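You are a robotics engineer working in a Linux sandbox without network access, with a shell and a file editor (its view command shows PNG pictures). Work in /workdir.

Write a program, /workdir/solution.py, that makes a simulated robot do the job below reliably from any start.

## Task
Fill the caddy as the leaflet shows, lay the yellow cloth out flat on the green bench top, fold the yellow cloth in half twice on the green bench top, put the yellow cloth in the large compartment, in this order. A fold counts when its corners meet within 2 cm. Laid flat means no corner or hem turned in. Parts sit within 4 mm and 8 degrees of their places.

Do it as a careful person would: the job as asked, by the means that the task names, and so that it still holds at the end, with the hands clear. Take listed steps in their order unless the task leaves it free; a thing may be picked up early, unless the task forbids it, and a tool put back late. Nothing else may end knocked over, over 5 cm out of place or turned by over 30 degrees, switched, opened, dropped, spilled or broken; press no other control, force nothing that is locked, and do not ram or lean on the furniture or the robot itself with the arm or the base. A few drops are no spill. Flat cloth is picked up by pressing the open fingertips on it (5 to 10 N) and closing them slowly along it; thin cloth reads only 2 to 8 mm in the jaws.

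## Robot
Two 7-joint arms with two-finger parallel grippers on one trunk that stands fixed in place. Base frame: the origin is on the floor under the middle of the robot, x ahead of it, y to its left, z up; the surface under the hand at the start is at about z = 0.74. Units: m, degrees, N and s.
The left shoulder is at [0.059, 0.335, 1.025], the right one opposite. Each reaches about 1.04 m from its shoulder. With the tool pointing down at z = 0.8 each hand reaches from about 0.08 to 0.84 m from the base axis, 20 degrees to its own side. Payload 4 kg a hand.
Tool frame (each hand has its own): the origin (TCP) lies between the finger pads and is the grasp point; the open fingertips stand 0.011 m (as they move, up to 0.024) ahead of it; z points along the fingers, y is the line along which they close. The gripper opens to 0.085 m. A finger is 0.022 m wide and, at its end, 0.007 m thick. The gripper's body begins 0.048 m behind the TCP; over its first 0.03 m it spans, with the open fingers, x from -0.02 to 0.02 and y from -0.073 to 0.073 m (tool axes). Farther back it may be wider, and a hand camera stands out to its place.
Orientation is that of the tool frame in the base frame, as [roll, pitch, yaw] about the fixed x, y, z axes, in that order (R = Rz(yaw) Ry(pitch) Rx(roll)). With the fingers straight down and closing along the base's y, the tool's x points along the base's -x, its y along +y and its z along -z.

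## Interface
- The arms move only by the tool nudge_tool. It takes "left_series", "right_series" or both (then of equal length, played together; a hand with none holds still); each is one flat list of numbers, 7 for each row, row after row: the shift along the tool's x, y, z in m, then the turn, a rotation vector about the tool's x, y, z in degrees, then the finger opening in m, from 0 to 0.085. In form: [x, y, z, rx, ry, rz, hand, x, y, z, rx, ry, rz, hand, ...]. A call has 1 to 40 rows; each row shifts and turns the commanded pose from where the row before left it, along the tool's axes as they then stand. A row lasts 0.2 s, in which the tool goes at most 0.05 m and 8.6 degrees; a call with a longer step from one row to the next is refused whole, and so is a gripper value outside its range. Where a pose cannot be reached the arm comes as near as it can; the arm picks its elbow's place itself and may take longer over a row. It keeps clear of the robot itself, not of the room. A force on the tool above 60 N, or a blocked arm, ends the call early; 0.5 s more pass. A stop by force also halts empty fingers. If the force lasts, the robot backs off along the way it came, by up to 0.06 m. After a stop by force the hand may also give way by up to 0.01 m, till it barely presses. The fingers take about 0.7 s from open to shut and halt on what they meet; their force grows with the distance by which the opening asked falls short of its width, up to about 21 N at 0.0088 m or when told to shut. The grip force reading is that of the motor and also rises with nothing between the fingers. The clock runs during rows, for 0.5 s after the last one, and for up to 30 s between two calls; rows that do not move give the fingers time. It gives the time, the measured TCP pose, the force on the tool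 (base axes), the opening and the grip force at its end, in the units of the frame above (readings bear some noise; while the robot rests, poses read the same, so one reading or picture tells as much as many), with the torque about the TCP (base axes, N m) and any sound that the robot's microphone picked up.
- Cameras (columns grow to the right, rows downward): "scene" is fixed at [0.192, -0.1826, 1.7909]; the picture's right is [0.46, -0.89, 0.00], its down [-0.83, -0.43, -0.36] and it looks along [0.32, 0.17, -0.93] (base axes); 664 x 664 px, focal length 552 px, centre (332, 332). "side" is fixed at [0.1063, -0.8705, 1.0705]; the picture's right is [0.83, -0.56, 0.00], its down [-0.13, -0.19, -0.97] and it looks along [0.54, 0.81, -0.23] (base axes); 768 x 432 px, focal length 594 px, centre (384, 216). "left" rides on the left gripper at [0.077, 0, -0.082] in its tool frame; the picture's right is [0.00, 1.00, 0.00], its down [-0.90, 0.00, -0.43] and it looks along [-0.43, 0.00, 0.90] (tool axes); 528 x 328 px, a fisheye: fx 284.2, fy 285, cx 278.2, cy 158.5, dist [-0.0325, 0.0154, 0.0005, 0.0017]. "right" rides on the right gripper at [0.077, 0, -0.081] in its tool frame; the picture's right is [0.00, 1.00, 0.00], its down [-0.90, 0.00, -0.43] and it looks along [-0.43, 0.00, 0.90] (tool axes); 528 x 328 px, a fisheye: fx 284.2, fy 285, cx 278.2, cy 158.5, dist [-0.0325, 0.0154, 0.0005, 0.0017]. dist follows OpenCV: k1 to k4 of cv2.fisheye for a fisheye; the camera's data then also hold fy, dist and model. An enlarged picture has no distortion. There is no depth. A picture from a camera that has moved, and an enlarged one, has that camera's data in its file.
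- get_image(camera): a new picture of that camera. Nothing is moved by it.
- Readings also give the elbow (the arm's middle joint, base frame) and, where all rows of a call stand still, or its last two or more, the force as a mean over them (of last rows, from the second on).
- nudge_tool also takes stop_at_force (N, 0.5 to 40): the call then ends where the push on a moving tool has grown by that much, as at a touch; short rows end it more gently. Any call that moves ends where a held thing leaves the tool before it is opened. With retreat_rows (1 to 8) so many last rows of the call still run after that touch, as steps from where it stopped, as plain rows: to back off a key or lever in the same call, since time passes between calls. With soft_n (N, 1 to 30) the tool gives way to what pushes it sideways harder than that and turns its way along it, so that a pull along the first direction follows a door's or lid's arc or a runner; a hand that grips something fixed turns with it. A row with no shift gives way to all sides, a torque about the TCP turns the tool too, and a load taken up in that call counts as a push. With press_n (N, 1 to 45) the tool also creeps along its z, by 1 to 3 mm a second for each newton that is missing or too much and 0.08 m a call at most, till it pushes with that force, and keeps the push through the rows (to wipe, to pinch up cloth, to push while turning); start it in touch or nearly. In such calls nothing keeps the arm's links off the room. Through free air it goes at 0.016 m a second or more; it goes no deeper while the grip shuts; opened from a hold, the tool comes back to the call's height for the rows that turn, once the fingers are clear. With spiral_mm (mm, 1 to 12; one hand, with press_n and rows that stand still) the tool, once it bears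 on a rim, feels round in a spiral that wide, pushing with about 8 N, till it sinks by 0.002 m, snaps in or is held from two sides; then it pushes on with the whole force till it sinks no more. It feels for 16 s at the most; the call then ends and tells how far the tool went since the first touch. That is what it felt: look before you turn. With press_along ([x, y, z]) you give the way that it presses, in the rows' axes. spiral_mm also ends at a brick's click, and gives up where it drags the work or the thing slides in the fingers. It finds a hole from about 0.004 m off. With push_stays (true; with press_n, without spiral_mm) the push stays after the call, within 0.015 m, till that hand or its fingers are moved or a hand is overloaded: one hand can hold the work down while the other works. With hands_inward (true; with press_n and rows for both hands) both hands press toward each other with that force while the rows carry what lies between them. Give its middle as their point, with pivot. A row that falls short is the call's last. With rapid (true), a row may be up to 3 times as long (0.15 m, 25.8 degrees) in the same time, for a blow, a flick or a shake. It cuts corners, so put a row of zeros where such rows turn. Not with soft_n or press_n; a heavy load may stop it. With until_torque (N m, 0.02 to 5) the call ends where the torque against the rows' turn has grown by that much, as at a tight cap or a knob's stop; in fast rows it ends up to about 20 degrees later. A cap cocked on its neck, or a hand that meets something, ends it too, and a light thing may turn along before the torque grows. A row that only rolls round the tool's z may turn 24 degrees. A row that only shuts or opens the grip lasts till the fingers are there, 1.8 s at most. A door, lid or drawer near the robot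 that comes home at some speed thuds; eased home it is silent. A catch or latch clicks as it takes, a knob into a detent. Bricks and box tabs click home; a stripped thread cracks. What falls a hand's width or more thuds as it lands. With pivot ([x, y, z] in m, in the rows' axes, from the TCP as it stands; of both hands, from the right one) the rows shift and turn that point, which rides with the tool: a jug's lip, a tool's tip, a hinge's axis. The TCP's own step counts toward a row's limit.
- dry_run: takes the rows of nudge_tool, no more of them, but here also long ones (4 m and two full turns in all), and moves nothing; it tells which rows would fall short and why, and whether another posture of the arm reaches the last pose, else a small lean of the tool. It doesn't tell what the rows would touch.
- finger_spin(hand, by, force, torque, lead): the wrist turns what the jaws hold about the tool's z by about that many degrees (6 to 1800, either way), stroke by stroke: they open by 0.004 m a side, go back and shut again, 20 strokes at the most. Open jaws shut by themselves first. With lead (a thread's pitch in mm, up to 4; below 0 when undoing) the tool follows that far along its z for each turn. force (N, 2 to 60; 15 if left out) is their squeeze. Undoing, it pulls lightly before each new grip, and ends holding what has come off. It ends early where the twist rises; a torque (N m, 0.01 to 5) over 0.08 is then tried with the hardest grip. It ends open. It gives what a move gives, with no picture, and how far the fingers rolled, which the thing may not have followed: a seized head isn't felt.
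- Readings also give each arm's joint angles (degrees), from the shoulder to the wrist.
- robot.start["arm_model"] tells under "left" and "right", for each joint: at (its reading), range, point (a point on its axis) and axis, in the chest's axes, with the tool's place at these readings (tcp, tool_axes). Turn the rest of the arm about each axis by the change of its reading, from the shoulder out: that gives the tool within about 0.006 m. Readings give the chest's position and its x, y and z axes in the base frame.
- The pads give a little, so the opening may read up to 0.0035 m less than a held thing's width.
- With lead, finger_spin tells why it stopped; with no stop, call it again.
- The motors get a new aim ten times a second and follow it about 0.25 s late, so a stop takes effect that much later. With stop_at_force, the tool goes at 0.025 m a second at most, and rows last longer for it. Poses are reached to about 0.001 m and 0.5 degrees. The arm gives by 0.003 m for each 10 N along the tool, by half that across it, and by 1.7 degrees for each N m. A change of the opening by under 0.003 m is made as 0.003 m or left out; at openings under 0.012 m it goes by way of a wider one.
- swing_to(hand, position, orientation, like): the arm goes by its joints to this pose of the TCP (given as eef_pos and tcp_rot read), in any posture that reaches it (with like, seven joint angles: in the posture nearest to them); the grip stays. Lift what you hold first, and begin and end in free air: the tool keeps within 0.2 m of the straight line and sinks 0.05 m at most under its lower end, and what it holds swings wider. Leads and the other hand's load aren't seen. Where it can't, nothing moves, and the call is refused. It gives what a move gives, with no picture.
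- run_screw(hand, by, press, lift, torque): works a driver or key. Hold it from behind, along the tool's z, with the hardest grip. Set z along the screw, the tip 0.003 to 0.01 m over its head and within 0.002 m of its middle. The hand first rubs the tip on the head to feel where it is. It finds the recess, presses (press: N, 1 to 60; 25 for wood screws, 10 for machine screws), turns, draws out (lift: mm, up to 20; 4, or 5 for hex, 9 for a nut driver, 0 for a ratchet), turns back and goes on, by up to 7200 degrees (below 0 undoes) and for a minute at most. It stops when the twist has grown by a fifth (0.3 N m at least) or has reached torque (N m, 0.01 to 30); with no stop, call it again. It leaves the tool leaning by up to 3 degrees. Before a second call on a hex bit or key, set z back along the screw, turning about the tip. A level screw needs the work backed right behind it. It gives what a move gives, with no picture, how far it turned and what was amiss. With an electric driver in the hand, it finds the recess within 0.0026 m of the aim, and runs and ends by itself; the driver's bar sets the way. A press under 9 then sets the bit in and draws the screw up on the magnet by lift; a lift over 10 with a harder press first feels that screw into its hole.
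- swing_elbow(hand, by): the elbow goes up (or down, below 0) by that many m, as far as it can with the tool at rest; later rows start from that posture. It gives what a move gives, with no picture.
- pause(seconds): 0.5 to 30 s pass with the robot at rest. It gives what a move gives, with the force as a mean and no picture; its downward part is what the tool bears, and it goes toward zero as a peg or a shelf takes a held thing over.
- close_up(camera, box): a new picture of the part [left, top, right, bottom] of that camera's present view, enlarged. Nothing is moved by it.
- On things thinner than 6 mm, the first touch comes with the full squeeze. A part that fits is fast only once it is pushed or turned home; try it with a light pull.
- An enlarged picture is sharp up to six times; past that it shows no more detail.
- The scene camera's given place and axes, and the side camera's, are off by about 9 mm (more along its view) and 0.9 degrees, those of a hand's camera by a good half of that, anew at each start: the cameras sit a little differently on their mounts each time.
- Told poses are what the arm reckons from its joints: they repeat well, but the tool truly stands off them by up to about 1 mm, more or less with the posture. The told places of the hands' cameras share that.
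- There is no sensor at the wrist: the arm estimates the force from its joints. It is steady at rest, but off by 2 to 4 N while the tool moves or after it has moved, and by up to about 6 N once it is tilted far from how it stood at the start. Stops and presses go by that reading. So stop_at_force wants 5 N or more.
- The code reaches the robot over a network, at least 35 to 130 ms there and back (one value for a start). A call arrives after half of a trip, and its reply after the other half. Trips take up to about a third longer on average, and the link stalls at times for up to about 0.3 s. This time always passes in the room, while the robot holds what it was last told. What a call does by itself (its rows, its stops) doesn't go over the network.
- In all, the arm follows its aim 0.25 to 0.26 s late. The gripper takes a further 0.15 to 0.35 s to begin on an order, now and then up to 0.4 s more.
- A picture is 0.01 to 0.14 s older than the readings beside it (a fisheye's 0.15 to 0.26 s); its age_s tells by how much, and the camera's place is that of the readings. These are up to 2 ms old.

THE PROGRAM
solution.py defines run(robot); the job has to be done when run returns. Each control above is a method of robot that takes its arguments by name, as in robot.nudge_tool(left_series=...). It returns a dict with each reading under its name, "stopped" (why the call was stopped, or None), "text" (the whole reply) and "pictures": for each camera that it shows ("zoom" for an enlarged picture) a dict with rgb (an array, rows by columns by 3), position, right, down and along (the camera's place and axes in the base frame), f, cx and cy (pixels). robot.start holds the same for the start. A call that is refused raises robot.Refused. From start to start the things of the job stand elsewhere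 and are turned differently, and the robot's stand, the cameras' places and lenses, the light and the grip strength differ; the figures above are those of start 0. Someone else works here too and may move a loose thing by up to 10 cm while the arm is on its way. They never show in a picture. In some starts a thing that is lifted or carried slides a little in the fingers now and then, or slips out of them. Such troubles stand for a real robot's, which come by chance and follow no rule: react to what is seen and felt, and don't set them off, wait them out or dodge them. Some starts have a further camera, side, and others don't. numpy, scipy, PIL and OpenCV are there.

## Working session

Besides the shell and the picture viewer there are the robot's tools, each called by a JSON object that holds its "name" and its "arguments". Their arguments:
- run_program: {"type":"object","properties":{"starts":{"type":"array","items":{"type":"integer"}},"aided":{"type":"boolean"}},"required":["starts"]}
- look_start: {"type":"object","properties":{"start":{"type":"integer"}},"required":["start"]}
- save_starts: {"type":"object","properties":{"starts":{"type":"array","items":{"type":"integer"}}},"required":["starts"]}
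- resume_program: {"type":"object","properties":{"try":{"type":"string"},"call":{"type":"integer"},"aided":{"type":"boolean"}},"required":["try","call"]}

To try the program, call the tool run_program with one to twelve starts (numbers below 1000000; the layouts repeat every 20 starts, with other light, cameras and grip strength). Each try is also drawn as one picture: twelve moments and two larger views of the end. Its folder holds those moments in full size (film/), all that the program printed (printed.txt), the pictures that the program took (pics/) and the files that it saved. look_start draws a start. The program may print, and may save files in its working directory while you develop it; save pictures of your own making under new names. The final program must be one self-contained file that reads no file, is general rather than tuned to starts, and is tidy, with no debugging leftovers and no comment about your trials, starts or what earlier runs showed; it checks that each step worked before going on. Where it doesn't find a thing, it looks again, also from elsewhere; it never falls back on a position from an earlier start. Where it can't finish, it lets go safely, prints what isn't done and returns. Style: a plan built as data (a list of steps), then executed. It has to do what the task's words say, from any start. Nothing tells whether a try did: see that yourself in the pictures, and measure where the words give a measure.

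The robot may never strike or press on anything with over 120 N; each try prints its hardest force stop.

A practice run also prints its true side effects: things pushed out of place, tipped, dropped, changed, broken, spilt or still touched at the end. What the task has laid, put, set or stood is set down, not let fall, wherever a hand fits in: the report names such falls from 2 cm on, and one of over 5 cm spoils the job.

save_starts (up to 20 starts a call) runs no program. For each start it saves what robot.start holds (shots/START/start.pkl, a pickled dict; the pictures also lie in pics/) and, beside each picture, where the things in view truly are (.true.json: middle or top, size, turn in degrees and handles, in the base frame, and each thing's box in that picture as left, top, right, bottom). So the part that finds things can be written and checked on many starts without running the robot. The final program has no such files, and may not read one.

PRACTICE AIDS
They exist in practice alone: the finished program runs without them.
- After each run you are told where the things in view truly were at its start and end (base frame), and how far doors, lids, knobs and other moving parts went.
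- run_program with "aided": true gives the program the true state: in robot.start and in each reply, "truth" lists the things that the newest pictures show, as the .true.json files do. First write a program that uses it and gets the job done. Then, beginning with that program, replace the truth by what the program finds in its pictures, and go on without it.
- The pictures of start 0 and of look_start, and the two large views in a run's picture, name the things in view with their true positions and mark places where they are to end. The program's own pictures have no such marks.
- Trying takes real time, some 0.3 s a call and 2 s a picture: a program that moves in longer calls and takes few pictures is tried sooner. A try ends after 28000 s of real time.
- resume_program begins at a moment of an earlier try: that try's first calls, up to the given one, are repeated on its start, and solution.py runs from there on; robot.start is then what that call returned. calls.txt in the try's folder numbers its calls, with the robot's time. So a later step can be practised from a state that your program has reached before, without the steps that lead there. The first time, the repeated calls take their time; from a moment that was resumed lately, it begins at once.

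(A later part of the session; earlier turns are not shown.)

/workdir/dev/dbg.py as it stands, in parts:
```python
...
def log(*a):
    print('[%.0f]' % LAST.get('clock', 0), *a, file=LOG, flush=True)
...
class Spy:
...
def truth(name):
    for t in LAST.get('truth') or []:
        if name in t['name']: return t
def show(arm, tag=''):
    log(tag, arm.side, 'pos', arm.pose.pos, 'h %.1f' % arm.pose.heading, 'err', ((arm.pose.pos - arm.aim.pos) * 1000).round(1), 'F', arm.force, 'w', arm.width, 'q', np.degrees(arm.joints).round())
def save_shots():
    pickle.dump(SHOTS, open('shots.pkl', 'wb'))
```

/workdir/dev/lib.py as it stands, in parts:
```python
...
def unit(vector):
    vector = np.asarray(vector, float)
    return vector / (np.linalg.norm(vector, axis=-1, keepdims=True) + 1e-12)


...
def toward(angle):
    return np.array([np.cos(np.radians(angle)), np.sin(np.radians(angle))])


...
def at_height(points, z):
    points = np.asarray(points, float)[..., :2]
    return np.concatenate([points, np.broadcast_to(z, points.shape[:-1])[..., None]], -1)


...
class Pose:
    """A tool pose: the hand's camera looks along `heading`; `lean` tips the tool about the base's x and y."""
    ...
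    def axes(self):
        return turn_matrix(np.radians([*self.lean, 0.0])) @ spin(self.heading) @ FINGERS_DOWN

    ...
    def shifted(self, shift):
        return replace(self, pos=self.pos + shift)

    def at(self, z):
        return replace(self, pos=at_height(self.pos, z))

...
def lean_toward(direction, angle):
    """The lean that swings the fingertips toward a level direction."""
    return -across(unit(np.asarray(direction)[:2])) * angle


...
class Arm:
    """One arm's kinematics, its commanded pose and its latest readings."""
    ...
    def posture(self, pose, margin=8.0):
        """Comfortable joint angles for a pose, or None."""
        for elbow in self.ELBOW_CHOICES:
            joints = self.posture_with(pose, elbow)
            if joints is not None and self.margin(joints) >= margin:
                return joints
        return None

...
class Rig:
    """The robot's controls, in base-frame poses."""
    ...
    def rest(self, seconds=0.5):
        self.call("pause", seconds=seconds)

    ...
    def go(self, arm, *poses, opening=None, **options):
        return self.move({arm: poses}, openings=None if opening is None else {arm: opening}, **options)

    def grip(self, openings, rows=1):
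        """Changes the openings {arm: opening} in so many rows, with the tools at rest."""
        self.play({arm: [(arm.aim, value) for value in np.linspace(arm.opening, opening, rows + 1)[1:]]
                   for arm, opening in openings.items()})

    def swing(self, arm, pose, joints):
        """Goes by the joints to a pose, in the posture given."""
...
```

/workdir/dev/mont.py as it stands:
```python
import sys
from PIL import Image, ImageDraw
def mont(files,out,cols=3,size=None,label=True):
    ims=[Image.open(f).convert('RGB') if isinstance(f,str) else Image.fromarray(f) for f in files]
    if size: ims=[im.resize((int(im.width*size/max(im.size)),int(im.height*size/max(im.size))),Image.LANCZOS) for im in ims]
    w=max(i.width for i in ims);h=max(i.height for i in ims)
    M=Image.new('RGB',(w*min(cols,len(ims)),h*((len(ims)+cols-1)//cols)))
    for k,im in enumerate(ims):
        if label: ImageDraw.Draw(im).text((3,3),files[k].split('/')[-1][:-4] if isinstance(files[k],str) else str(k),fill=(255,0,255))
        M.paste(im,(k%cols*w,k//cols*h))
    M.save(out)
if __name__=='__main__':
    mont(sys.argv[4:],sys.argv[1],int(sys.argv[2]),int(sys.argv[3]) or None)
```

```bash
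cd /workdir; cat dev/src/10_motion.py; cat dev/src/20_camera.py; cat dev/build.sh dev/dbg.py dev/util.py
```

```text
"""Fill a shoe care caddy, then spread, fold and stow its cloth, with two arms."""
import itertools
from dataclasses import dataclass, field, replace

import cv2
import numpy as np
from scipy import ndimage
from scipy.optimize import least_squares, minimize
from scipy.spatial import cKDTree
from scipy.spatial.transform import Rotation

SIDES = ("left", "right")
UP = np.array([0.0, 0.0, 1.0])


class Trouble(Exception):
    """A step cannot go on as planned."""


# ---------------------------------------------------------------- geometry

def unit(vector):
    vector = np.asarray(vector, float)
    return vector / (np.linalg.norm(vector, axis=-1, keepdims=True) + 1e-12)


def length(vector):
    return np.linalg.norm(vector, axis=-1)


def wrap(angle, period=360.0):
    return (angle + period / 2) % period - period / 2


def bearing(vector):
    return float(np.degrees(np.arctan2(vector[1], vector[0])))


def toward(angle):
    return np.array([np.cos(np.radians(angle)), np.sin(np.radians(angle))])


def across(vector):
    """The vector turned a quarter turn to the left."""
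    vector = np.asarray(vector)
    return np.stack([-vector[..., 1], vector[..., 0]], -1)


def cross2(a, b):
    return a[..., 0] * b[..., 1] - a[..., 1] * b[..., 0]


def at_height(points, z):
    points = np.asarray(points, float)[..., :2]
    return np.concatenate([points, np.broadcast_to(z, points.shape[:-1])[..., None]], -1)


def spin(angle):
    c, s = toward(angle)
    return np.array([[c, -s, 0.0], [s, c, 0.0], [0.0, 0.0, 1.0]])


def turn_matrix(rotvec):
    return cv2.Rodrigues(np.asarray(rotvec, float))[0]


def turn_vector(matrix):
    return Rotation.from_matrix(matrix).as_rotvec()


FINGERS_DOWN = np.diag([-1.0, 1.0, -1.0])


@dataclass(frozen=True)
class Pose:
    """A tool pose: the hand's camera looks along `heading`; `lean` tips the tool about the base's x and y."""
    pos: np.ndarray
    heading: float = 0.0
    lean: np.ndarray = field(default_factory=lambda: np.zeros(2))

    @property
    def axes(self):
        return turn_matrix(np.radians([*self.lean, 0.0])) @ spin(self.heading) @ FINGERS_DOWN

    @staticmethod
    def from_axes(pos, axes):
        pivot = np.cross(-UP, axes[:, 2])
        lean = unit(pivot) * np.arctan2(length(pivot), -axes[2, 2])
        upright = turn_matrix(-lean) @ axes
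        return Pose(np.array(pos, float), bearing(-upright[:, 0]), np.degrees(lean[:2]))

    def shifted(self, shift):
        return replace(self, pos=self.pos + shift)

    def at(self, z):
        return replace(self, pos=at_height(self.pos, z))

    def blend(self, other, share):
        return Pose(self.pos + share * (other.pos - self.pos),
                    self.heading + share * (other.heading - self.heading),
                    self.lean + share * (other.lean - self.lean))


def lean_toward(direction, angle):
    """The lean that swings the fingertips toward a level direction."""
    return -across(unit(np.asarray(direction)[:2])) * angle


# ---------------------------------------------------------------- arms

class Arm:
    """One arm's kinematics, its commanded pose and its latest readings."""

    ELBOW_CHOICES = (-30, -10, -50, 10, -70, 30)

    def __init__(self, side, start):
        self.side = side
        self.sign = 1.0 if side == "left" else -1.0
        model = start["arm_model"][side]
        chest, origin = np.array(start["chest axes"]).T, np.array(start["chest position"])
        self.reference = np.radians(model["at"])
        self.limits = np.radians(model["range"])
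        self.points = np.array(model["point"]) @ chest.T + origin
        self.pivots = unit(np.array(model["axis"]) @ chest.T)
        self.tcp = chest @ model["tcp"] + origin
        self.tool = Rotation.from_matrix(chest @ np.array(model["tool_axes"]).T).as_matrix()
        tip, self.straight_axes, joints, _ = self.forward(np.zeros(7))
        self.shoulder = at_height(joints[0], joints[1][2])
        self.links = np.diff([joints[1][2], joints[3][2], joints[5][2], tip[2]])
        self.take_readings(start)
        self.aim = self.pose
        self.opening = min(self.width, 0.085)

    def take_readings(self, reply):
        axes = Rotation.from_euler("xyz", reply[f"{self.side}_tcp_rot"], degrees=True).as_matrix()
        self.pose = Pose.from_axes(reply[f"{self.side}_eef_pos"], axes)
        self.joints = np.radians(reply[f"{self.side}_joint angles"])
        self.width = reply[f"{self.side}_grip_width"]
        self.force = np.array(reply.get(f"{self.side}_mean force", reply[f"{self.side}_contact_force"]))

    def forward(self, joints):
        turn, shift, points, pivots = np.eye(3), np.zeros(3), [], []
        for angle, point, pivot in zip(joints - self.reference, self.points, self.pivots):
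            points.append(turn @ point + shift)
            pivots.append(turn @ pivot)
            step = turn_matrix(pivot * angle)
            shift = shift + turn @ (point - step @ point)
            turn = turn @ step
        return turn @ self.tcp + shift, turn @ self.tool, np.array(points), np.array(pivots)

    def settle(self, joints, pose):
        """The nearest joint angles that give the pose, or None."""
        goal = pose.axes
        for _ in range(12):
            tip, axes, points, pivots = self.forward(joints)
            error = np.concatenate([pose.pos - tip, 0.3 * cv2.Rodrigues(goal @ axes.T)[0].ravel()])
            if length(error) < 3e-4:
                return joints
            jacobian = np.vstack([np.cross(pivots, tip - points).T, 0.3 * pivots.T])
            step = jacobian.T @ np.linalg.solve(jacobian @ jacobian.T + 1e-5 * np.eye(6), error)
            joints = joints + step * min(1.0, 0.4 / np.abs(step).max())
        return None

    def margin(self, joints):
        """Degrees left to the nearest joint limit."""
        return float(np.degrees(np.minimum(joints - self.limits[:, 0], self.limits[:, 1] - joints).min()))

    def posture_with(self, pose, elbow):
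        """Joint angles for a pose with the third joint at about `elbow` degrees, or None."""
        upper, fore, hand = self.links
        reach = pose.pos - hand * pose.axes[:, 2] - self.shoulder
        bend = (reach @ reach - upper ** 2 - fore ** 2) / (2 * upper * fore)
        if abs(bend) > 0.995:
            return None
        q3, q4 = np.radians(elbow), np.arccos(bend)
        out, aside, along = fore * np.sin(q4) * np.cos(q3), fore * np.sin(q4) * np.sin(q3), upper + fore * bend
        if abs(reach[2]) > np.hypot(out, along):
            return None
        q2 = np.arccos(reach[2] / np.hypot(out, along)) - np.arctan2(out, along)
        ahead = out * np.cos(q2) + along * np.sin(q2)
        q1 = np.arctan2(aside, ahead) - self.sign * np.arctan2(reach[1], reach[0])
        joints = np.array([q1, q2, q3, q4, 0.0, 0.0, 0.0])
        wrist = self.straight_axes @ self.forward(joints)[1].T @ pose.axes @ self.straight_axes.T
        joints[4:] = (self.sign * np.arctan2(wrist[1, 2], wrist[0, 2]), np.arccos(np.clip(wrist[2, 2], -1, 1)),
                      self.sign * np.arctan2(wrist[2, 1], -wrist[2, 0]))
        return self.settle(joints, pose)

    def posture(self, pose, margin=8.0):
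        """Comfortable joint angles for a pose, or None."""
        for elbow in self.ELBOW_CHOICES:
            joints = self.posture_with(pose, elbow)
            if joints is not None and self.margin(joints) >= margin:
                return joints
        return None

    def follow(self, joints, poses, margin=3.0):
        """The joint angles after running through the poses, or None where a joint runs out."""
        for pose in poses:
            joints = self.settle(joints, pose)
            if joints is None or self.margin(joints) < margin:
                return None
        return joints

    def wind(self, joints, start, goal):
        """The goal with its heading unwrapped for a straight move from start, and the joints there."""
        short = wrap(goal.heading - start.heading)
        for change in (short, short - np.copysign(360.0, short)):
            end = replace(goal, heading=start.heading + change)
            count = 1 + int(max(length(end.pos - start.pos) / 0.08, abs(change) / 30,
                                length(end.lean - start.lean) / 20))
            poses = [start.blend(end, (k + 1) / count) for k in range(count)]
            reached = self.follow(joints, poses, min(3.0, self.margin(joints)))
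            if reached is not None:
                return end, reached
        return None, None


def eased(count):
    """Shares of a move after each of its rows, starting and ending gently."""
    ramp = np.arange(1, count + 1)
    speed = np.minimum(np.minimum(ramp, ramp[::-1]) / 2.5, 1.0)
    return np.cumsum(speed) / speed.sum()


def rows_needed(start, goal, speed):
    steps = max(length(goal.pos - start.pos) / (0.2 * speed),
                (abs(goal.heading - start.heading) + length(goal.lean - start.lean)) / 8.0)
    return next(n for n in itertools.count(max(1, int(steps))) if np.diff(eased(n), prepend=0).max() * steps <= 1)


class Rig:
    """The robot's controls, in base-frame poses."""

    def __init__(self, robot):
        self.robot = robot
        self.arms = {side: Arm(side, robot.start) for side in SIDES}
        self.left, self.right = self.arms["left"], self.arms["right"]

    def other(self, arm):
        return self.right if arm is self.left else self.left

    def call(self, control, **arguments):
        reply = getattr(self.robot, control)(**arguments)
        for arm in self.arms.values():
            arm.take_readings(reply)
        return reply

    def rest(self, seconds=0.5):
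        self.call("pause", seconds=seconds)

    def play(self, tracks, **options):
        """Runs {arm: [(pose, opening), ...]} row by row; returns why it stopped, or None."""
        total = len(next(iter(tracks.values())))
        size = int(np.ceil(total / np.ceil(total / 40)))
        for first in range(0, total, size):
            series = {}
            for arm, track in tracks.items():
                rows = []
                for pose, opening in track[first:first + size]:
                    axes = arm.aim.axes
                    rows += [*(axes.T @ (pose.pos - arm.aim.pos)), *np.degrees(turn_vector(axes.T @ pose.axes)),
                             min(max(opening, 0.0), 0.085)]
                    arm.aim, arm.opening = pose, opening
                series[f"{arm.side}_series"] = [round(float(value), 6) for value in rows]
            stopped = self.call("nudge_tool", **series, **options)["stopped"]
            for arm in tracks:
                off = np.degrees(length(turn_vector(arm.aim.axes.T @ arm.pose.axes)))
                if stopped or "press_n" in options or length(arm.aim.pos - arm.pose.pos) > 0.008 or off > 3:
                    arm.aim = arm.pose
            if stopped:
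                return stopped
        return None

    def move(self, routes, speed=0.2, openings=None, still=0, **options):
        """Moves {arm: [poses]} along straight legs, the arms in step; returns why it stopped, or None."""
        openings = {arm: (openings or {}).get(arm, arm.opening) for arm in routes}
        tracks = {arm: [] for arm in routes}
        last = {arm: (arm.aim, arm.joints) for arm in routes}
        for goals in zip(*routes.values()):
            legs = {}
            for arm, goal in zip(routes, goals):
                start, joints = last[arm]
                last[arm] = arm.wind(joints, start, goal)
                if last[arm][0] is None:
                    raise Trouble(f"the {arm.side} arm cannot reach {np.round(goal.pos, 3)}")
                legs[arm] = (start, last[arm][0])
            count = max(rows_needed(start, goal, speed) for start, goal in legs.values())
            for arm, (start, goal) in legs.items():
                tracks[arm] += [(start.blend(goal, share), openings[arm]) for share in eased(count)]
        for track in tracks.values():
            track += track[-1:] * still
        return self.play(tracks, **options)

    def go(self, arm, *poses, opening=None, **options):
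        return self.move({arm: poses}, openings=None if opening is None else {arm: opening}, **options)

    def grip(self, openings, rows=1):
        """Changes the openings {arm: opening} in so many rows, with the tools at rest."""
        self.play({arm: [(arm.aim, value) for value in np.linspace(arm.opening, opening, rows + 1)[1:]]
                   for arm, opening in openings.items()})

    def swing(self, arm, pose, joints):
        """Goes by the joints to a pose, in the posture given."""
        angles = Rotation.from_matrix(pose.axes).as_euler("xyz", degrees=True)
        reply = self.call("swing_to", hand=arm.side, position=[float(v) for v in pose.pos],
                          orientation=[float(v) for v in angles], like=[float(v) for v in np.degrees(joints)])
        arm.aim = arm.pose if reply["stopped"] or length(arm.pose.pos - pose.pos) > 0.008 else pose
        return reply["stopped"]
# ---------------------------------------------------------------- cameras

class View:
    """A picture with its camera; `mount` corrects the told pose (shift and turn, in the camera's axes)."""

    def __init__(self, picture, mount=np.zeros(6)):
        self.picture = picture
        self.rgb = picture["rgb"]
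        told = np.array([picture["right"], picture["down"], picture["along"]]).T
        left, _, right = np.linalg.svd(told)
        self.told_axes, self.told_origin = left @ right, np.array(picture["position"], float)
        self.focal = np.array([picture["f"], picture.get("fy", picture["f"])])
        self.centre = np.array([picture["cx"], picture["cy"]]) - 0.5
        self.fisheye = picture.get("dist") if picture.get("model") == "fisheye" else None
        self.remount(mount)

    def remount(self, mount):
        self.origin = self.told_origin + self.told_axes @ mount[:3]
        self.axes = self.told_axes @ turn_matrix(mount[3:])
        return self

    def _stretch(self, angle):
        return 1 + sum(k * angle ** (2 * n + 2) for n, k in enumerate(self.fisheye))

    def project(self, points):
        local = (np.asarray(points) - self.origin) @ self.axes
        flat = local[..., :2] / np.maximum(local[..., 2:], 1e-3)
        if self.fisheye is not None:
            radius = length(flat)[..., None] + 1e-9
            angle = np.arctan(radius)
            flat = flat * angle * self._stretch(angle) / radius
        return flat * self.focal + self.centre

    def rays(self, pixels):
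        flat = (np.asarray(pixels, float) - self.centre) / self.focal
        if self.fisheye is not None:
            radius = length(flat)[..., None] + 1e-9
            angle = radius
            for _ in range(5):
                angle = radius / self._stretch(angle)
            flat = flat * np.tan(angle) / radius
        return at_height(flat, 1.0) @ self.axes.T

    def on_level(self, pixels, z):
        rays = self.rays(pixels)
        return self.origin + rays * (z - self.origin[2]) / np.minimum(rays[..., 2:], -1e-3)

    def contains(self, pixels, border=3):
        size = np.array(self.rgb.shape[1::-1])
        return np.all((pixels >= border) & (pixels <= size - 1 - border), axis=-1)


def sample(image, pixels):
    """Bilinear samples of an image at (column, row) positions."""
    flat = np.asarray(pixels, np.float32).reshape(-1, 2)
    padded = np.resize(flat, (-(-len(flat) // 512), 512, 2))
    values = cv2.remap(image, padded, None, cv2.INTER_LINEAR, borderMode=cv2.BORDER_CONSTANT)
    return values.reshape(-1, *image.shape[2:])[:len(flat)].reshape(*np.shape(pixels)[:-1], *image.shape[2:])


def snap_to_edges(view, image, points, tangents, inward, reach):
    """Finds, near each model point, the step up of `image` toward `inward`.

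    Returns the pixels found, the picture's normals there and the steepness of each step.
    """
    pixels = view.project(points)
    along = unit(view.project(points + 1e-3 * tangents) - pixels)
    normals = across(along)
    normals *= np.sign(np.sum(normals * (view.project(points + 1e-3 * inward) - pixels), -1))[:, None]
    offsets = np.arange(-np.ceil(reach) - 2, np.ceil(reach) + 2.1, 0.5)
    grid = pixels[:, None] + offsets[:, None] * normals[:, None]
    profiles = np.mean([sample(image, grid + slide * along[:, None]) for slide in (-2, -1, 0, 1, 2)], axis=0)
    slope = ndimage.gaussian_filter1d(profiles, 1.3, axis=1, order=1, mode="nearest")
    peaks = (slope >= np.roll(slope, 1, 1)) & (slope >= np.roll(slope, -1, 1)) & (np.abs(offsets) <= reach)
    best = np.argmax(np.where(peaks, slope, 0) * np.exp(-0.5 * (offsets / reach) ** 2), axis=1)
    best = np.clip(best, 1, len(offsets) - 2)
    rows = np.arange(len(points))
    before, top, after = (slope[rows, best + k] for k in (-1, 0, 1))
    fine = np.clip(0.25 * (before - after) / np.minimum(before - 2 * top + after, -1e-9), -0.5, 0.5)
    seen = peaks[rows, best] & view.contains(grid[:, 0]) & view.contains(grid[:, -1])
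    return pixels + (offsets[best] + fine)[:, None] * normals, normals, np.where(seen, 2 * top, 0.0)
#!/bin/bash
# usage: build.sh [experiment.py]  -> /workdir/solution.py
cd /workdir/dev
first=1; : > lib.py
for f in src/*.py; do [ $first = 1 ] || printf '\n\n' >> lib.py; first=0; cat $f >> lib.py; done
if [ -n "$1" ]; then cat lib.py dbg.py $1 > ../solution.py; else cp lib.py ../solution.py; fi
python3 -c "import ast;ast.parse(open('/workdir/solution.py').read())"


# ---- development helpers
import pickle, time
np.set_printoptions(precision=4, suppress=True, linewidth=220)
SHOTS = []
LOG = open('log.txt', 'w')
def log(*a):
    print('[%.0f]' % LAST.get('clock', 0), *a, file=LOG, flush=True)
LAST = {}
class Spy:
    def __init__(s, robot):
        s.robot = robot; s.start = robot.start; s.Refused = robot.Refused; s.n = 0; s.verbose = False
        LAST.update(robot.start)
    def __getattr__(s, name):
        def f(**kw):
            r = getattr(s.robot, name)(**kw); s.n += 1
            LAST.update(r)
            if name in ('get_image', 'close_up'):
                SHOTS.append(dict(n=s.n, cam=kw['camera'], pic=list(r['pictures'].values())[0], truth=r.get('truth'),
                                  read={k: v for k, v in LAST.items() if k not in ('pictures', 'text', 'truth', 'arm_model')}))
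            if r.get('stopped') or any('sound' in k or 'heard' in k for k in r):
                if s.verbose or 'changed by as much' not in str(r.get('stopped')):
                    log('  !', s.n, name, str(r.get('stopped'))[:150], {k: v for k, v in r.items() if 'sound' in k or 'heard' in k})
            return r
        return f
def truth(name):
    for t in LAST.get('truth') or []:
        if name in t['name']: return t
def show(arm, tag=''):
    log(tag, arm.side, 'pos', arm.pose.pos, 'h %.1f' % arm.pose.heading, 'err', ((arm.pose.pos - arm.aim.pos) * 1000).round(1), 'F', arm.force, 'w', arm.width, 'q', np.degrees(arm.joints).round())
def save_shots():
    pickle.dump(SHOTS, open('shots.pkl', 'wb'))
from lib import *
import json,glob,pickle,os
from PIL import Image
from mont import mont
np.set_printoptions(precision=4,suppress=True,linewidth=220)
def loadpic(f):
    p=json.load(open(f[:-4]+'.json')); p['rgb']=np.array(Image.open(f).convert('RGB')); p['file']=f; return p
def runpics(d,pat='*'): return [loadpic(f) for f in sorted(glob.glob(f'/workdir/runs/{d}/pics/{pat}.png'),key=lambda f:int(os.path.basename(f).split('_')[0]))]
def start_truth(i):
    T={}
    for f in glob.glob(f'/workdir/shots/{i}/pics/*.true.json'):
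        for t in json.load(open(f))['things']: T[t['name']]=t
    return T
def dots(im,uv,col=(0,255,255),k=1):
    for u in uv:
        if np.all(np.abs(u)<5000): cv2.circle(im,(int(round(((u[0]+.5)*k-.5)*16)),int(round(((u[1]+.5)*k-.5)*16))),16,col,-1,cv2.LINE_AA,4)
```

```bash
cd /workdir; cat dev/e3.py; echo ------; cat /tmp/fb.py; echo ------; cat /tmp/fc.py; ls runs; cat shots/0/pics/000_scene.true.json | head -c 3000
```

```text
def park(rig,arm):
    p=Pose(arm.shoulder+[0.13,arm.sign*0.29,0.10],arm.sign*110)
    rig.swing(arm,p,arm.posture(p))
def view_pose(target,dist,heading,pitch=0):
    p=Pose(np.zeros(3),heading,lean_toward(toward(heading),pitch))
    along=p.axes@unit([-0.30,0,0.95])
    return p.shifted(target-dist*along-p.axes@[0.077,0,-0.082])
def tip(w): return -0.0367+np.sqrt(0.0605**2-(w/2-0.0052)**2)
def run(robot):
  robot=Spy(robot); rig=Rig(robot)
  def shot(arm,box,tag):
      robot.close_up(camera=arm.side,box=box); SHOTS[-1]['tag']=tag
  try:
    for arm in rig.arms.values(): park(rig,arm)
    T={t['name']:t for t in robot.start['truth']}
    c=np.array(T['wooden caddy']['centre']); yaw=T['wooden caddy']['yaw']
    pk=c+spin(yaw)@[0,-0.10,0]
    for arm in (rig.right,rig.left):
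        g=np.array(T['green bench top']['top'])
        rig.go(arm,Pose(np.array([g[0]-0.15,arm.sign*0.35,1.05]),arm.sign*90))
        home=Pose(np.array([g[0]-0.18,arm.sign*0.05,1.0]),arm.sign*270)
        rig.go(arm,home,still=3)
        shot(arm,[70,180,218,328],'f0'); shot(arm,[338,180,486,328],'f1')
        for h in (20,100,190,290):
            for tgt,d,pitch in ((c,0.40,10),(pk,0.24,0),(pk,0.26,-22),(pk,0.3,22)):
                p=view_pose(tgt,d,arm.sign*h,pitch)
                if d<0.35 and toward(arm.sign*h)[0]<-0.5 and pk[0]>g[0]-0.05: continue
                if arm.posture(p) is None: continue
                try: rig.go(arm,p,still=3)
                except Trouble as e: log(e); continue
                if length(arm.pose.pos-p.pos)<0.01:
                    shot(arm,[130,0,426,296] if d>0.3 else [120,0,436,316],'caddy')
        rig.go(arm,home)
        if arm is rig.right: park(rig,arm)
    for n,hs,w in (('divider',(0.016,),0.008),('cream shoe brush',(0.005,0.026),0.035),('black shoe brush',(0.026,),0.035),('round dauber',(0.004,0.02),0.036),('red wax tin',(0.010,),0.036)):
        t=T[n]; p=np.array(t['centre']); yaw=t['yaw'] if 'r'!=n[0] else 90
        if n=='divider': hh=0
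        ps=[Pose(at_height(p,0.88),yaw+k) for k in (0,180)]
        ps=[q for q in ps if arm.posture(q,25) is not None and arm.posture(q.at(0.77),8) is not None]
        if not ps: continue
        q=ps[0]
        if n=='divider': q=q.shifted(q.axes@[0.035,0,0])
        rig.go(arm,q.at(0.92),opening=0.085)
        rig.go(arm,q.at(0.86).shifted(q.axes@[-0.03,0,0]),still=3); shot(arm,[130,0,426,296],'over '+n)
        for h in hs:
            rig.go(arm,q.at(0.83),opening=w+0.025)
            rig.go(arm,q.at(0.74+h+tip(w)),speed=0.1,still=1)
            rig.grip({arm:0.0}); show(arm,f'{n} {h} gripped'); log(LAST['left_finger_force'])
            rig.go(arm,q.at(0.74+h+tip(w)+0.04),speed=0.1,still=2)
            shot(arm,[130,0,426,296],'held '+n); log(truth(n), arm.width)
            rig.go(arm,q.at(0.74+h+tip(w)+0.005),speed=0.1)
            s=rig.go(arm,q.at(0.74+h+tip(w)-0.004),speed=0.01,stop_at_force=5); show(arm,'down')
            rig.grip({arm:w+0.02})
            rig.go(arm,q.at(0.83),speed=0.1)
        rig.go(arm,q.at(0.92))
  finally: save_shots()
------
import sys; sys.path.insert(0,'/workdir/dev')
from util import *
OFF=np.array([0.077,0,-0.081]); sa=0.4301; ca=np.sqrt(1-sa*sa)
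CAM=np.array([[0,1,0],[-ca,0,-sa],[-sa,0,ca]])
def walls():
    P=[];T=[];N=[];K=[]
    def seg(a,b,inw,kind,n):
        a=np.array(a);b=np.array(b)
        for s in (np.arange(n)+.5)/n: P.append([*(a+s*(b-a)),.77]);T.append([*unit(b-a),0]);N.append([*inw,0]);K.append(kind)
    W,L,t=.11387,.17187,.00574
    for s in (1,-1):
        seg((s*W,-L+.01),(s*W,L-.01),(-s,0),0,40); seg((-W+.01,s*L),(W-.01,s*L),(0,-s),0,26)
        seg((s*(W-t),-L+.01),(s*(W-t),L-.01),(s,0),1,40); seg((-W+.01,s*(L-t)),(W-.01,s*(L-t)),(0,s),1,26)
    return map(np.array,(P,T,N,K))
P,T,N,K=walls()
def place(c,P): return P@spin(np.degrees(c[2])).T+[c[0],c[1],0]
out=[]
for i in (1,7,16):
    S=pickle.load(open(f'/workdir/runs/006_start{i}/shots.pkl','rb')); st=pickle.load(open(f'/workdir/shots/{i}/start.pkl','rb')); tc=start_truth(i)['wooden caddy']
    for side in SIDES:
        a=Arm(side,st); vs=[]
        for s in S:
            if s['cam']==side and s['tag']=='caddy':
                a.take_readings(s['read']); vs.append(View(dict(s['pic'],position=a.pose.pos+a.pose.axes@OFF)))
        x=np.r_[np.zeros(6),tc['centre'][:2],np.radians(tc['yaw'])]
        for reach,kinds in [(25,[0]),(12,[0]),(6,[0,1]),(3,[0,1]),(2,[0,1])]:
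            obs=[]; R=spin(np.degrees(x[8]))
            for v in vs:
                v.remount(x[:6]); f=v.rgb.astype(np.float32); img=f[...,0] if reach<10 else f[...,0]-f[...,1]
                uv,n,s=snap_to_edges(v,img,place(x[6:],P),T@R.T,N@R.T,reach); ok=np.isin(K,kinds)&(s>4)&(uv[:,1]<330)
                obs.append((v,P[ok],uv[ok],n[ok]))
            r=least_squares(lambda x:np.concatenate([np.sum((v.remount(x[:6]).project(place(x[6:],p))-uv)*n,-1) for v,p,uv,n in obs]),x,loss='cauchy',f_scale=max(.4,reach/6),x_scale=.01,max_nfev=15); x=r.x
        print(i,side,len(vs),x[:3]*1000,np.degrees(x[3:6]),x[6:8],np.degrees(x[8]).round(2),np.median(np.abs(r.fun)).round(2))
        fs=[dict(s['pic'],position=OFF,right=CAM[0],down=CAM[1],along=CAM[2]) for s in S if s['cam']==side and s['tag'] in('f0','f1')]
        out.append((x[:6],fs,[s['read'][side+'_grip_width'] for s in S if s['cam']==side and s['tag']=='f0'][0]))
pickle.dump(out,open('/tmp/fb.pkl','wb'))
ims=[]
for m,fs,w in out[:2]:
    for p in fs: ims.append((255*(p['rgb']/255.)**0.6).astype(np.uint8))
mont(ims,'/workdir/my/a.png',4,450); print([o[2] for o in out],fs[0]['f'])
------
import sys; sys.path.insert(0,'/workdir/dev')
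from util import *
D=pickle.load(open('/tmp/fb.pkl','rb'))
# each edge: two end points (x,y,z) for the +y finger, bright side
E0=np.array([[[11,44.2,-24],[11,44.2,6]],[[11,49,-24],[11,49,-4]],[[11,45.2,-26.5],[11,48.2,-26.5]],[[-11,42.5,-24],[-11,42.5,5]],[[-6,42.5,11],[6,42.5,11]]])/1000
BR=np.array([[0,1,0],[0,-1,0],[0,0,1],[0,-1,0],[0,-1,0]],float); NS=[16,10,6,16,8]
def model(E,s):
    P=np.concatenate([np.linspace(e[0],e[1],n) for e,n in zip(E,NS)]); T=np.repeat(unit(E[:,1]-E[:,0]),NS,0); N=np.repeat(BR,NS,0)
    f=[1,s,1]; return P*f,T*f,N*f
def lum(v): return np.sqrt(v.rgb.astype(np.float32).mean(-1))*16
def geom(p):
    E=E0.copy(); E[0,0,1]+=p[0];E[0,1,1]+=p[1];E[1,0,1]+=p[2];E[1,1,1]+=p[3];E[2,:,2]+=p[4];E[3,0,1]+=p[5];E[3,1,1]+=p[6];E[4,0,1]+=p[7];E[4,1,1]+=p[8]; return E
p=np.zeros(9)
for reach in (8,5,3,2):
    obs=[]
    for m,fs,w in D[1::2]:
        for pic,s in zip(fs,(-1,1)):
            v=View(pic,m); P,T,N=model(geom(p),s); uv,n,st=snap_to_edges(v,lum(v),P,T,N,reach); obs.append((v,s,uv,n,st>2))
    r=least_squares(lambda p:np.concatenate([np.sum((v.project(model(geom(p),s)[0])-uv)*n,-1)[ok] for v,s,uv,n,ok in obs]),p,loss='soft_l1',x_scale=.001); p=r.x
    print(reach,p*1000,np.median(np.abs(r.fun)))
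E=geom(p); print((E*1000).round(2).tolist())
def calib(fs,E):
    vs=[View(q) for q in fs]; ims=[lum(v) for v in vs]; Ms=[model(E,s) for s in (-1,1)]
    grid=np.stack(np.meshgrid(*[np.arange(-a,a+1e-4,b) for a,b in ((.012,.0008),(.012,.0008),(.022,.002))]),-1).reshape(-1,3)
    score=0
    for v,im,(P,T,N) in zip(vs,ims,Ms):
        bl=cv2.GaussianBlur(im,(0,0),2.5); u0=v.project(P); n=across(unit(v.project(P+1e-3*T)-u0)); n*=np.sign(np.sum(n*(v.project(P+1e-3*N)-u0),-1))[:,None]
        uv=v.project(P-(grid@v.axes.T)[:,None]); score=score+np.clip(sample(bl,uv+4*n)-sample(bl,uv-4*n),-25,25).sum(1)
    m=np.r_[grid[np.argmax(score)],0,0,0]
    for reach in (10,6,3,2):
        obs=[]
        for v,im,(P,T,N) in zip(vs,ims,Ms):
            uv,n,st=snap_to_edges(v.remount(m),im,P,T,N,reach); ok=st>2; obs.append((v,P[ok],uv[ok],n[ok]))
        r=least_squares(lambda m:np.concatenate([np.sum((v.remount(m).project(P)-uv)*n,-1) for v,P,uv,n in obs]+[m*[100,100,60,60,60,60]*0.3]),m,loss='cauchy',f_scale=max(.3,reach/6),x_scale=.01); m=r.x
    return m,np.median(np.abs(r.fun)),len(r.fun)
for m,fs,w in D:
    m2,e,n=calib(fs,E); v1,v2=View(fs[0],m),View(fs[0],m2)
    Q=np.array([[0,0,0.01],[.07,0,0.02],[.05,.05,.12],[0,0,.25]])
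    err=[(v2.origin+(q-v1.origin)@v1.axes@v2.axes.T-q)*1000 for q in Q]
    print((m2-m)[:3]*1000,np.degrees(m2-m)[3:].round(2),round(e,2),n,np.round(err,1).tolist())
002_start2
003_start2
004_start1
004_start11
004_start2
004_start5
005_start17
005_start4
005_start9
006_start1
006_start16
006_start7
{"time_s": 0.0, "things": [{"name": "wooden caddy", "centre": [0.602, -0.34, 0.755], "size": [0.228, 0.344, 0.03], "yaw": 97.0, "tilt": 0, "foot_top_z": [0.74, 0.77], "box": [420, 281, 579, 487]}, {"name": "divider", "centre": [0.385, 0.171, 0.758], "size": [0.214, 0.008, 0.036], "yaw": -89.0, "tilt": 0, "foot_top_z": [0.74, 0.776], "box": [167, 332, 267, 386]}, {"name": "cream shoe brush", "centre": [0.63, -0.097, 0.759], "size": [0.12, 0.035, 0.038], "yaw": 122.0, "tilt": 0, "foot_top_z": [0.74, 0.778], "box": [364, 300, 425, 326]}, {"name": "black shoe brush", "centre": [0.472, 0.231, 0.759], "size": [0.12, 0.035, 0.038], "yaw": -76.0, "tilt": 0, "foot_top_z": [0.74, 0.778], "box": [184, 294, 245, 326]}, {"name": "round dauber", "centre": [0.569, 0.365, 0.758], "size": [0.036, 0.036, 0.036], "yaw": 64.0, "tilt": 0, "foot_top_z": [0.74, 0.776], "box": [173, 234, 193, 256]}, {"name": "red wax tin", "centre": [0.533, 0.113, 0.752], "size": [0.036, 0.036, 0.024], "yaw": -120.0, "tilt": 0, "foot_top_z": [0.74, 0.764], "box": [270, 300, 289, 320]}, {"name": "yellow cloth", "centre": [0.663, 0.229, 0.763], "corners": [[0.609, 0.324, 0.744], [0.612, 0.16, 0.741], [0.694, 0.163, 0.766], [0.711, 0.326, 0.744]], "top_z": 0.804, "own_corners": [[0.652, 0.242, 0.741], [0.665, 0.139, 0.741], [0.658, 0.328, 0.757], [0.635, 0.34, 0.741]], "lies_open": 0.21, "box": [217, 204, 299, 272]}, {"name": "green bench top", "top": [0.68, -0.1, 0.74], "size": [1.28, 0.68], "yaw": -90.0}, {"name": "large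 compartment", "top": [0.544, -0.348, 0.746], "size": [0.212, 0.21], "yaw": 97.0}]}
```

View /workdir/start0/pics/000_scene.png

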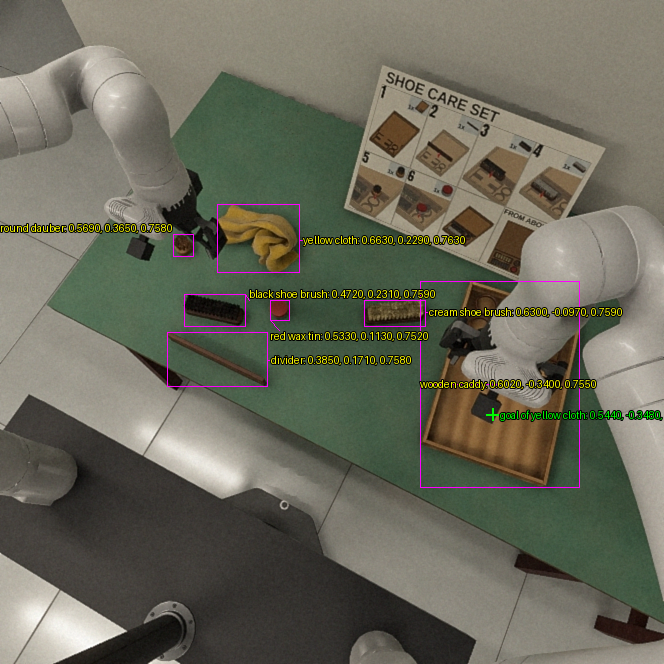

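```bash
cd /workdir; cat > dev/common.py <<'EOF'
def park(rig,arm):
    p=Pose(arm.shoulder+[0.13,arm.sign*0.29,0.10],arm.sign*110)
    rig.swing(arm,p,arm.posture(p))
def view_pose(target,dist,heading,pitch=0):
    p=Pose(np.zeros(3),heading,lean_toward(toward(heading),pitch))
    along=p.axes@unit([-0.30,0,0.95])
    return p.shifted(target-dist*along-p.axes@[0.077,0,-0.082])
def tip(w): return -0.0367+np.sqrt(0.0605**2-(w/2-0.0052)**2)
EOF
cat dev/common.py > dev/e4.py; cat >> dev/e4.py <<'EOF'
def run(robot):
  robot=Spy(robot); rig=Rig(robot)
  def cl(tag):
      robot.get_image(camera='scene'); t=truth('cloth'); log(tag,t)
      return t
  try:
    for arm in rig.arms.values(): park(rig,arm)
    t=cl('start'); c=np.array(t['centre']); L,R=rig.left,rig.right
    rig.go(L,view_pose(c,0.30,20),still=3); robot.close_up(camera='left',box=[130,0,426,296])
    g=Pose(at_height(c,0.86),20)
    rig.go(L,g,opening=0.06)
    s=rig.go(L,g.at(0.745),speed=0.05,stop_at_force=8); show(L,'touch'); log(s)
    rig.go(L,L.aim.shifted([0,0,0.012]),speed=0.05)
    rig.grip({L:0.0}); show(L,'gripped')
    rig.go(L,g.at(1.15),speed=0.15,still=3); show(L,'lifted')
    rig.go(L,Pose(np.array([0.5,0.1,1.2]),20),speed=0.15,still=5); show(L,'lifted')
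    cl('hang'); robot.get_image(camera='side')
    p=Pose(np.array([0.5,-0.28,0.95]),90,lean_toward([0,1],80))
    rig.swing(R,p,R.posture(p) if R.posture(p) is not None else R.joints); show(R,'R'); rig.rest(1)
    robot.get_image(camera='right'); log(truth('cloth'))
  finally: save_shots()
EOF
dev/build.sh e4.py
```

```text
(no output)
```

{"name": "run_program", "arguments": {"starts": [0], "aided": true}}

```text
start 0: the program crashed; ended at 22 s after 9 calls; force stops 0; side effects: polish cloth is still touched; picture: runs/007_start0/film.png
truly, at the start (base frame, m): wooden caddy middle [0.602, -0.34, 0.755], turned 97.0 degrees; divider middle [0.385, 0.171, 0.758], turned -89.0 degrees; cream shoe brush middle [0.63, -0.097, 0.759], turned 122.0 degrees; black shoe brush middle [0.472, 0.231, 0.759], turned -76.0 degrees; round dauber middle [0.569, 0.365, 0.758], turned 64.0 degrees; red wax tin middle [0.533, 0.113, 0.752], turned -120.0 degrees; yellow cloth middle [0.663, 0.229, 0.763], its own corners [[0.652, 0.242, 0.741], [0.665, 0.139, 0.741], [0.658, 0.328, 0.757], [0.635, 0.34, 0.741]], 21% lying open; green bench top top [0.68, -0.1, 0.74], turned -90.0 degrees; large compartment top [0.544, -0.348, 0.746], turned 97.0 degrees
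truly, at the end (base frame, m): wooden caddy middle [0.602, -0.34, 0.755], turned 97.0 degrees; divider middle [0.385, 0.171, 0.758], turned -89.0 degrees; cream shoe brush middle [0.63, -0.097, 0.759], turned 122.0 degrees; black shoe brush middle [0.472, 0.231, 0.759], turned -76.0 degrees; round dauber middle [0.569, 0.365, 0.758], turned 64.0 degrees; red wax tin middle [0.533, 0.113, 0.752], turned -120.0 degrees; yellow cloth middle [0.663, 0.228, 0.753], its own corners [[0.654, 0.244, 0.741], [0.667, 0.138, 0.742], [0.656, 0.303, 0.76], [0.637, 0.319, 0.743]], 21% lying open; green bench top top [0.68, -0.1, 0.74], turned -90.0 degrees; large compartment top [0.544, -0.348, 0.746], turned 97.0 degrees; shoe care set leaflet middle [0.909, -0.103, 0.873], turned -89.0 degrees
Traceback (most recent call last):
  File "solution.py", line 447, in run
    rig.go(L,g.at(1.15),speed=0.15,still=3); show(L,'lifted')
    ~~~~~~^^^^^^^^^^^^^^^^^^^^^^^^^^^^^^^^^
  File "solution.py", line 295, in go
    return self.move({arm: poses}, openings=None if opening is None else {arm: opening}, **options)
           ~~~~~~~~~^^^^^^^^^^^^^^^^^^^^^^^^^^^^^^^^^^^^^^^^^^^^^^^^^^^^^^^^^^^^^^^^^^^^^^^^^^^^^^^
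  File "solution.py", line 285, in move
    raise Trouble(f"the {arm.side} arm cannot reach {np.round(goal.pos, 3)}")
<run_path>.Trouble: the left arm cannot reach [0.663 0.229 1.15 ]
```

```bash
cd /workdir; cat runs/007_start0/log.txt | cut -c1-330; cat > /tmp/r.py <<'EOF'
import sys; sys.path.insert(0,'/workdir/dev')
from util import *
st=pickle.load(open('/workdir/shots/0/start.pkl','rb'))
a=Arm('left',st); print(a.links,np.degrees(a.limits).round())
for lean in (0,20,45,70,90):
  o=[]
  for z in (0.76,0.85,0.95,1.05,1.15,1.25,1.35):
    ok=[r for r in np.arange(0.1,1.1,0.02) if a.posture(Pose(a.shoulder*[1,1,0]+[r,0,z],90,lean_toward([1,0],lean)),5) is not None]
    o.append('%.2f-%.2f'%(min(ok),max(ok)) if ok else '-')
  print(lean,o)
EOF
python3 /tmp/r.py; ls runs/007_start0/pics; sed -i 's/rig.go(L,g.at(1.15),speed=0.15,still=3); show(L,.lifted.)/rig.go(L,g.at(0.9),speed=0.15)/; s/\[0.5,0.1,1.2\]/[0.5,0.15,1.17]/' dev/e4.py; dev/build.sh e4.py
```

```text
[8] start {'name': 'yellow cloth', 'centre': [0.663, 0.229, 0.763], 'corners': [[0.609, 0.324, 0.744], [0.612, 0.16, 0.741], [0.694, 0.163, 0.766], [0.711, 0.326, 0.744]], 'top_z': 0.804, 'own_corners': [[0.652, 0.242, 0.741], [0.665, 0.139, 0.741], [0.658, 0.328, 0.757], [0.635, 0.34, 0.741]], 'lies_open': 0.21}
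[19] touch left pos [0.6637 0.2286 0.764 ] h 19.7 err [0. 0. 0.] F [-0.2  0.8  2.9] w 0.0604 q [ -9.  65. -44.  67.  44.  64. 125.]
[19] stopped in row 13 (left hand): the force on the tool changed by as much as was asked; the commanded pose now lies on the row's line, as far along as the tool got
[22] gripped left pos [0.6628 0.2286 0.7768] h 19.7 err [-0.9  0.   0.8] F [-0.15  0.65  1.05] w 0.0124 q [ -9.  64. -44.  66.  43.  65. 125.]
[0.4207 0.3144 0.3095] [[-175.  175.]
 [-126.  126.]
 [-175.  175.]
 [   2.  145.]
 [-175.  175.]
 [-117.  117.]
 [-175.  175.]]
0 ['0.26-0.72', '0.24-0.72', '0.14-0.68', '0.10-0.64', '0.10-0.56', '0.24-0.34', '-']
20 ['0.38-0.82', '0.36-0.82', '0.26-0.80', '0.16-0.76', '0.16-0.70', '0.18-0.62', '0.24-0.44']
45 ['0.48-0.94', '0.48-0.94', '0.44-0.92', '0.34-0.90', '0.28-0.86', '0.28-0.80', '0.28-0.70']
70 ['0.52-1.00', '0.72-1.02', '0.56-1.02', '0.52-1.00', '0.44-0.98', '0.34-0.94', '0.36-0.88']
90 ['0.10-0.98', '0.52-1.02', '0.58-1.02', '1.04-1.04', '0.56-1.02', '0.46-1.00', '0.36-0.96']
000_left.json
000_left.png
000_right.json
000_right.png
000_scene.json
000_scene.png
000_side.json
000_side.png
004_scene.json
004_scene.png
006_zoom.json
006_zoom.png
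```

{"name": "run_program", "arguments": {"starts": [0], "aided": true}}

```text
start 0: the program ran to its end; ended at 40 s after 16 calls; force stops 0; side effects: polish cloth is still touched; picture: runs/008_start0/film.png
truly, at the start (base frame, m): wooden caddy middle [0.602, -0.34, 0.755], turned 97.0 degrees; divider middle [0.385, 0.171, 0.758], turned -89.0 degrees; cream shoe brush middle [0.63, -0.097, 0.759], turned 122.0 degrees; black shoe brush middle [0.472, 0.231, 0.759], turned -76.0 degrees; round dauber middle [0.569, 0.365, 0.758], turned 64.0 degrees; red wax tin middle [0.533, 0.113, 0.752], turned -120.0 degrees; yellow cloth middle [0.663, 0.229, 0.763], its own corners [[0.652, 0.242, 0.741], [0.665, 0.139, 0.741], [0.658, 0.328, 0.757], [0.635, 0.34, 0.741]], 21% lying open; green bench top top [0.68, -0.1, 0.74], turned -90.0 degrees; large compartment top [0.544, -0.348, 0.746], turned 97.0 degrees
truly, at the end (base frame, m): wooden caddy middle [0.602, -0.34, 0.755], turned 97.0 degrees; divider middle [0.385, 0.171, 0.758], turned -89.0 degrees; cream shoe brush middle [0.63, -0.097, 0.759], turned 122.0 degrees; black shoe brush middle [0.472, 0.231, 0.759], turned -76.0 degrees; round dauber middle [0.569, 0.365, 0.758], turned 64.0 degrees; red wax tin middle [0.533, 0.113, 0.752], turned -120.0 degrees; yellow cloth middle [0.502, 0.147, 1.118], its own corners [[0.506, 0.138, 1.104], [0.504, 0.091, 1.004], [0.499, 0.198, 1.091], [0.497, 0.154, 1.048]], 12% lying open; green bench top top [0.68, -0.1, 0.74], turned -90.0 degrees; large compartment top [0.544, -0.348, 0.746], turned 97.0 degrees
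```

```bash
cd /workdir; cat runs/008_start0/log.txt | cut -c1-330; ls runs/008_start0/pics/*.png; python3 dev/mont.py my/a.png 2 600 $(ls runs/008_start0/pics/*.png | tail -4)
```

```text
[8] start {'name': 'yellow cloth', 'centre': [0.663, 0.229, 0.763], 'corners': [[0.609, 0.324, 0.744], [0.612, 0.16, 0.741], [0.694, 0.163, 0.766], [0.711, 0.326, 0.744]], 'top_z': 0.804, 'own_corners': [[0.652, 0.242, 0.741], [0.665, 0.139, 0.741], [0.658, 0.328, 0.757], [0.635, 0.34, 0.741]], 'lies_open': 0.21}
[19] touch left pos [0.664  0.2282 0.7638] h 20.1 err [0. 0. 0.] F [-0.5  1.5  3.1] w 0.0604 q [ -8.  64. -40.  66.  41.  63. 126.]
[19] stopped in row 13 (left hand): the force on the tool changed by as much as was asked; the commanded pose now lies on the row's line, as far along as the tool got
[23] gripped left pos [0.6633 0.2287 0.7766] h 20.1 err [-0.7  0.5  0.8] F [-0.17  1.14  1.17] w 0.0089 q [ -8.  63. -41.  67.  41.  64. 126.]
[29] lifted left pos [0.5    0.152  1.1697] h 20.1 err [ 0.   2.  -0.3] F [ 0.3   1.91 -0.76] w 0.0079 q [ -2.  30. -52.  52.  24. 106. 122.]
[29] hang {'name': 'yellow cloth', 'centre': [0.502, 0.147, 1.118], 'corners': [[0.417, 0.123, 1.129], [0.504, 0.091, 1.004], [0.569, 0.169, 1.154], [0.54, 0.196, 1.078]], 'top_z': 1.176, 'own_corners': [[0.506, 0.138, 1.103], [0.504, 0.091, 1.004], [0.499, 0.197, 1.091], [0.497, 0.154, 1.048]], 'lies_open': 0.12}
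[38] R right pos [ 0.5    -0.2802  0.95  ] h 90.0 err [ 0.  -0.2  0. ] F [ 0.9 -0.9  0.2] w 0.0852 q [-47.  59. -29.  93. -45.  81. -39.]
[40] {'name': 'yellow cloth', 'centre': [0.502, 0.147, 1.118], 'corners': [[0.417, 0.123, 1.129], [0.504, 0.091, 1.004], [0.569, 0.169, 1.154], [0.54, 0.196, 1.079]], 'top_z': 1.176, 'own_corners': [[0.506, 0.138, 1.104], [0.504, 0.091, 1.004], [0.499, 0.198, 1.091], [0.497, 0.154, 1.048]], 'lies_open': 0.12}
runs/008_start0/pics/000_left.png
runs/008_start0/pics/000_right.png
runs/008_start0/pics/000_scene.png
runs/008_start0/pics/000_side.png
runs/008_start0/pics/004_scene.png
runs/008_start0/pics/006_zoom.png
runs/008_start0/pics/016_scene.png
runs/008_start0/pics/017_side.png
runs/008_start0/pics/021_right.png
```

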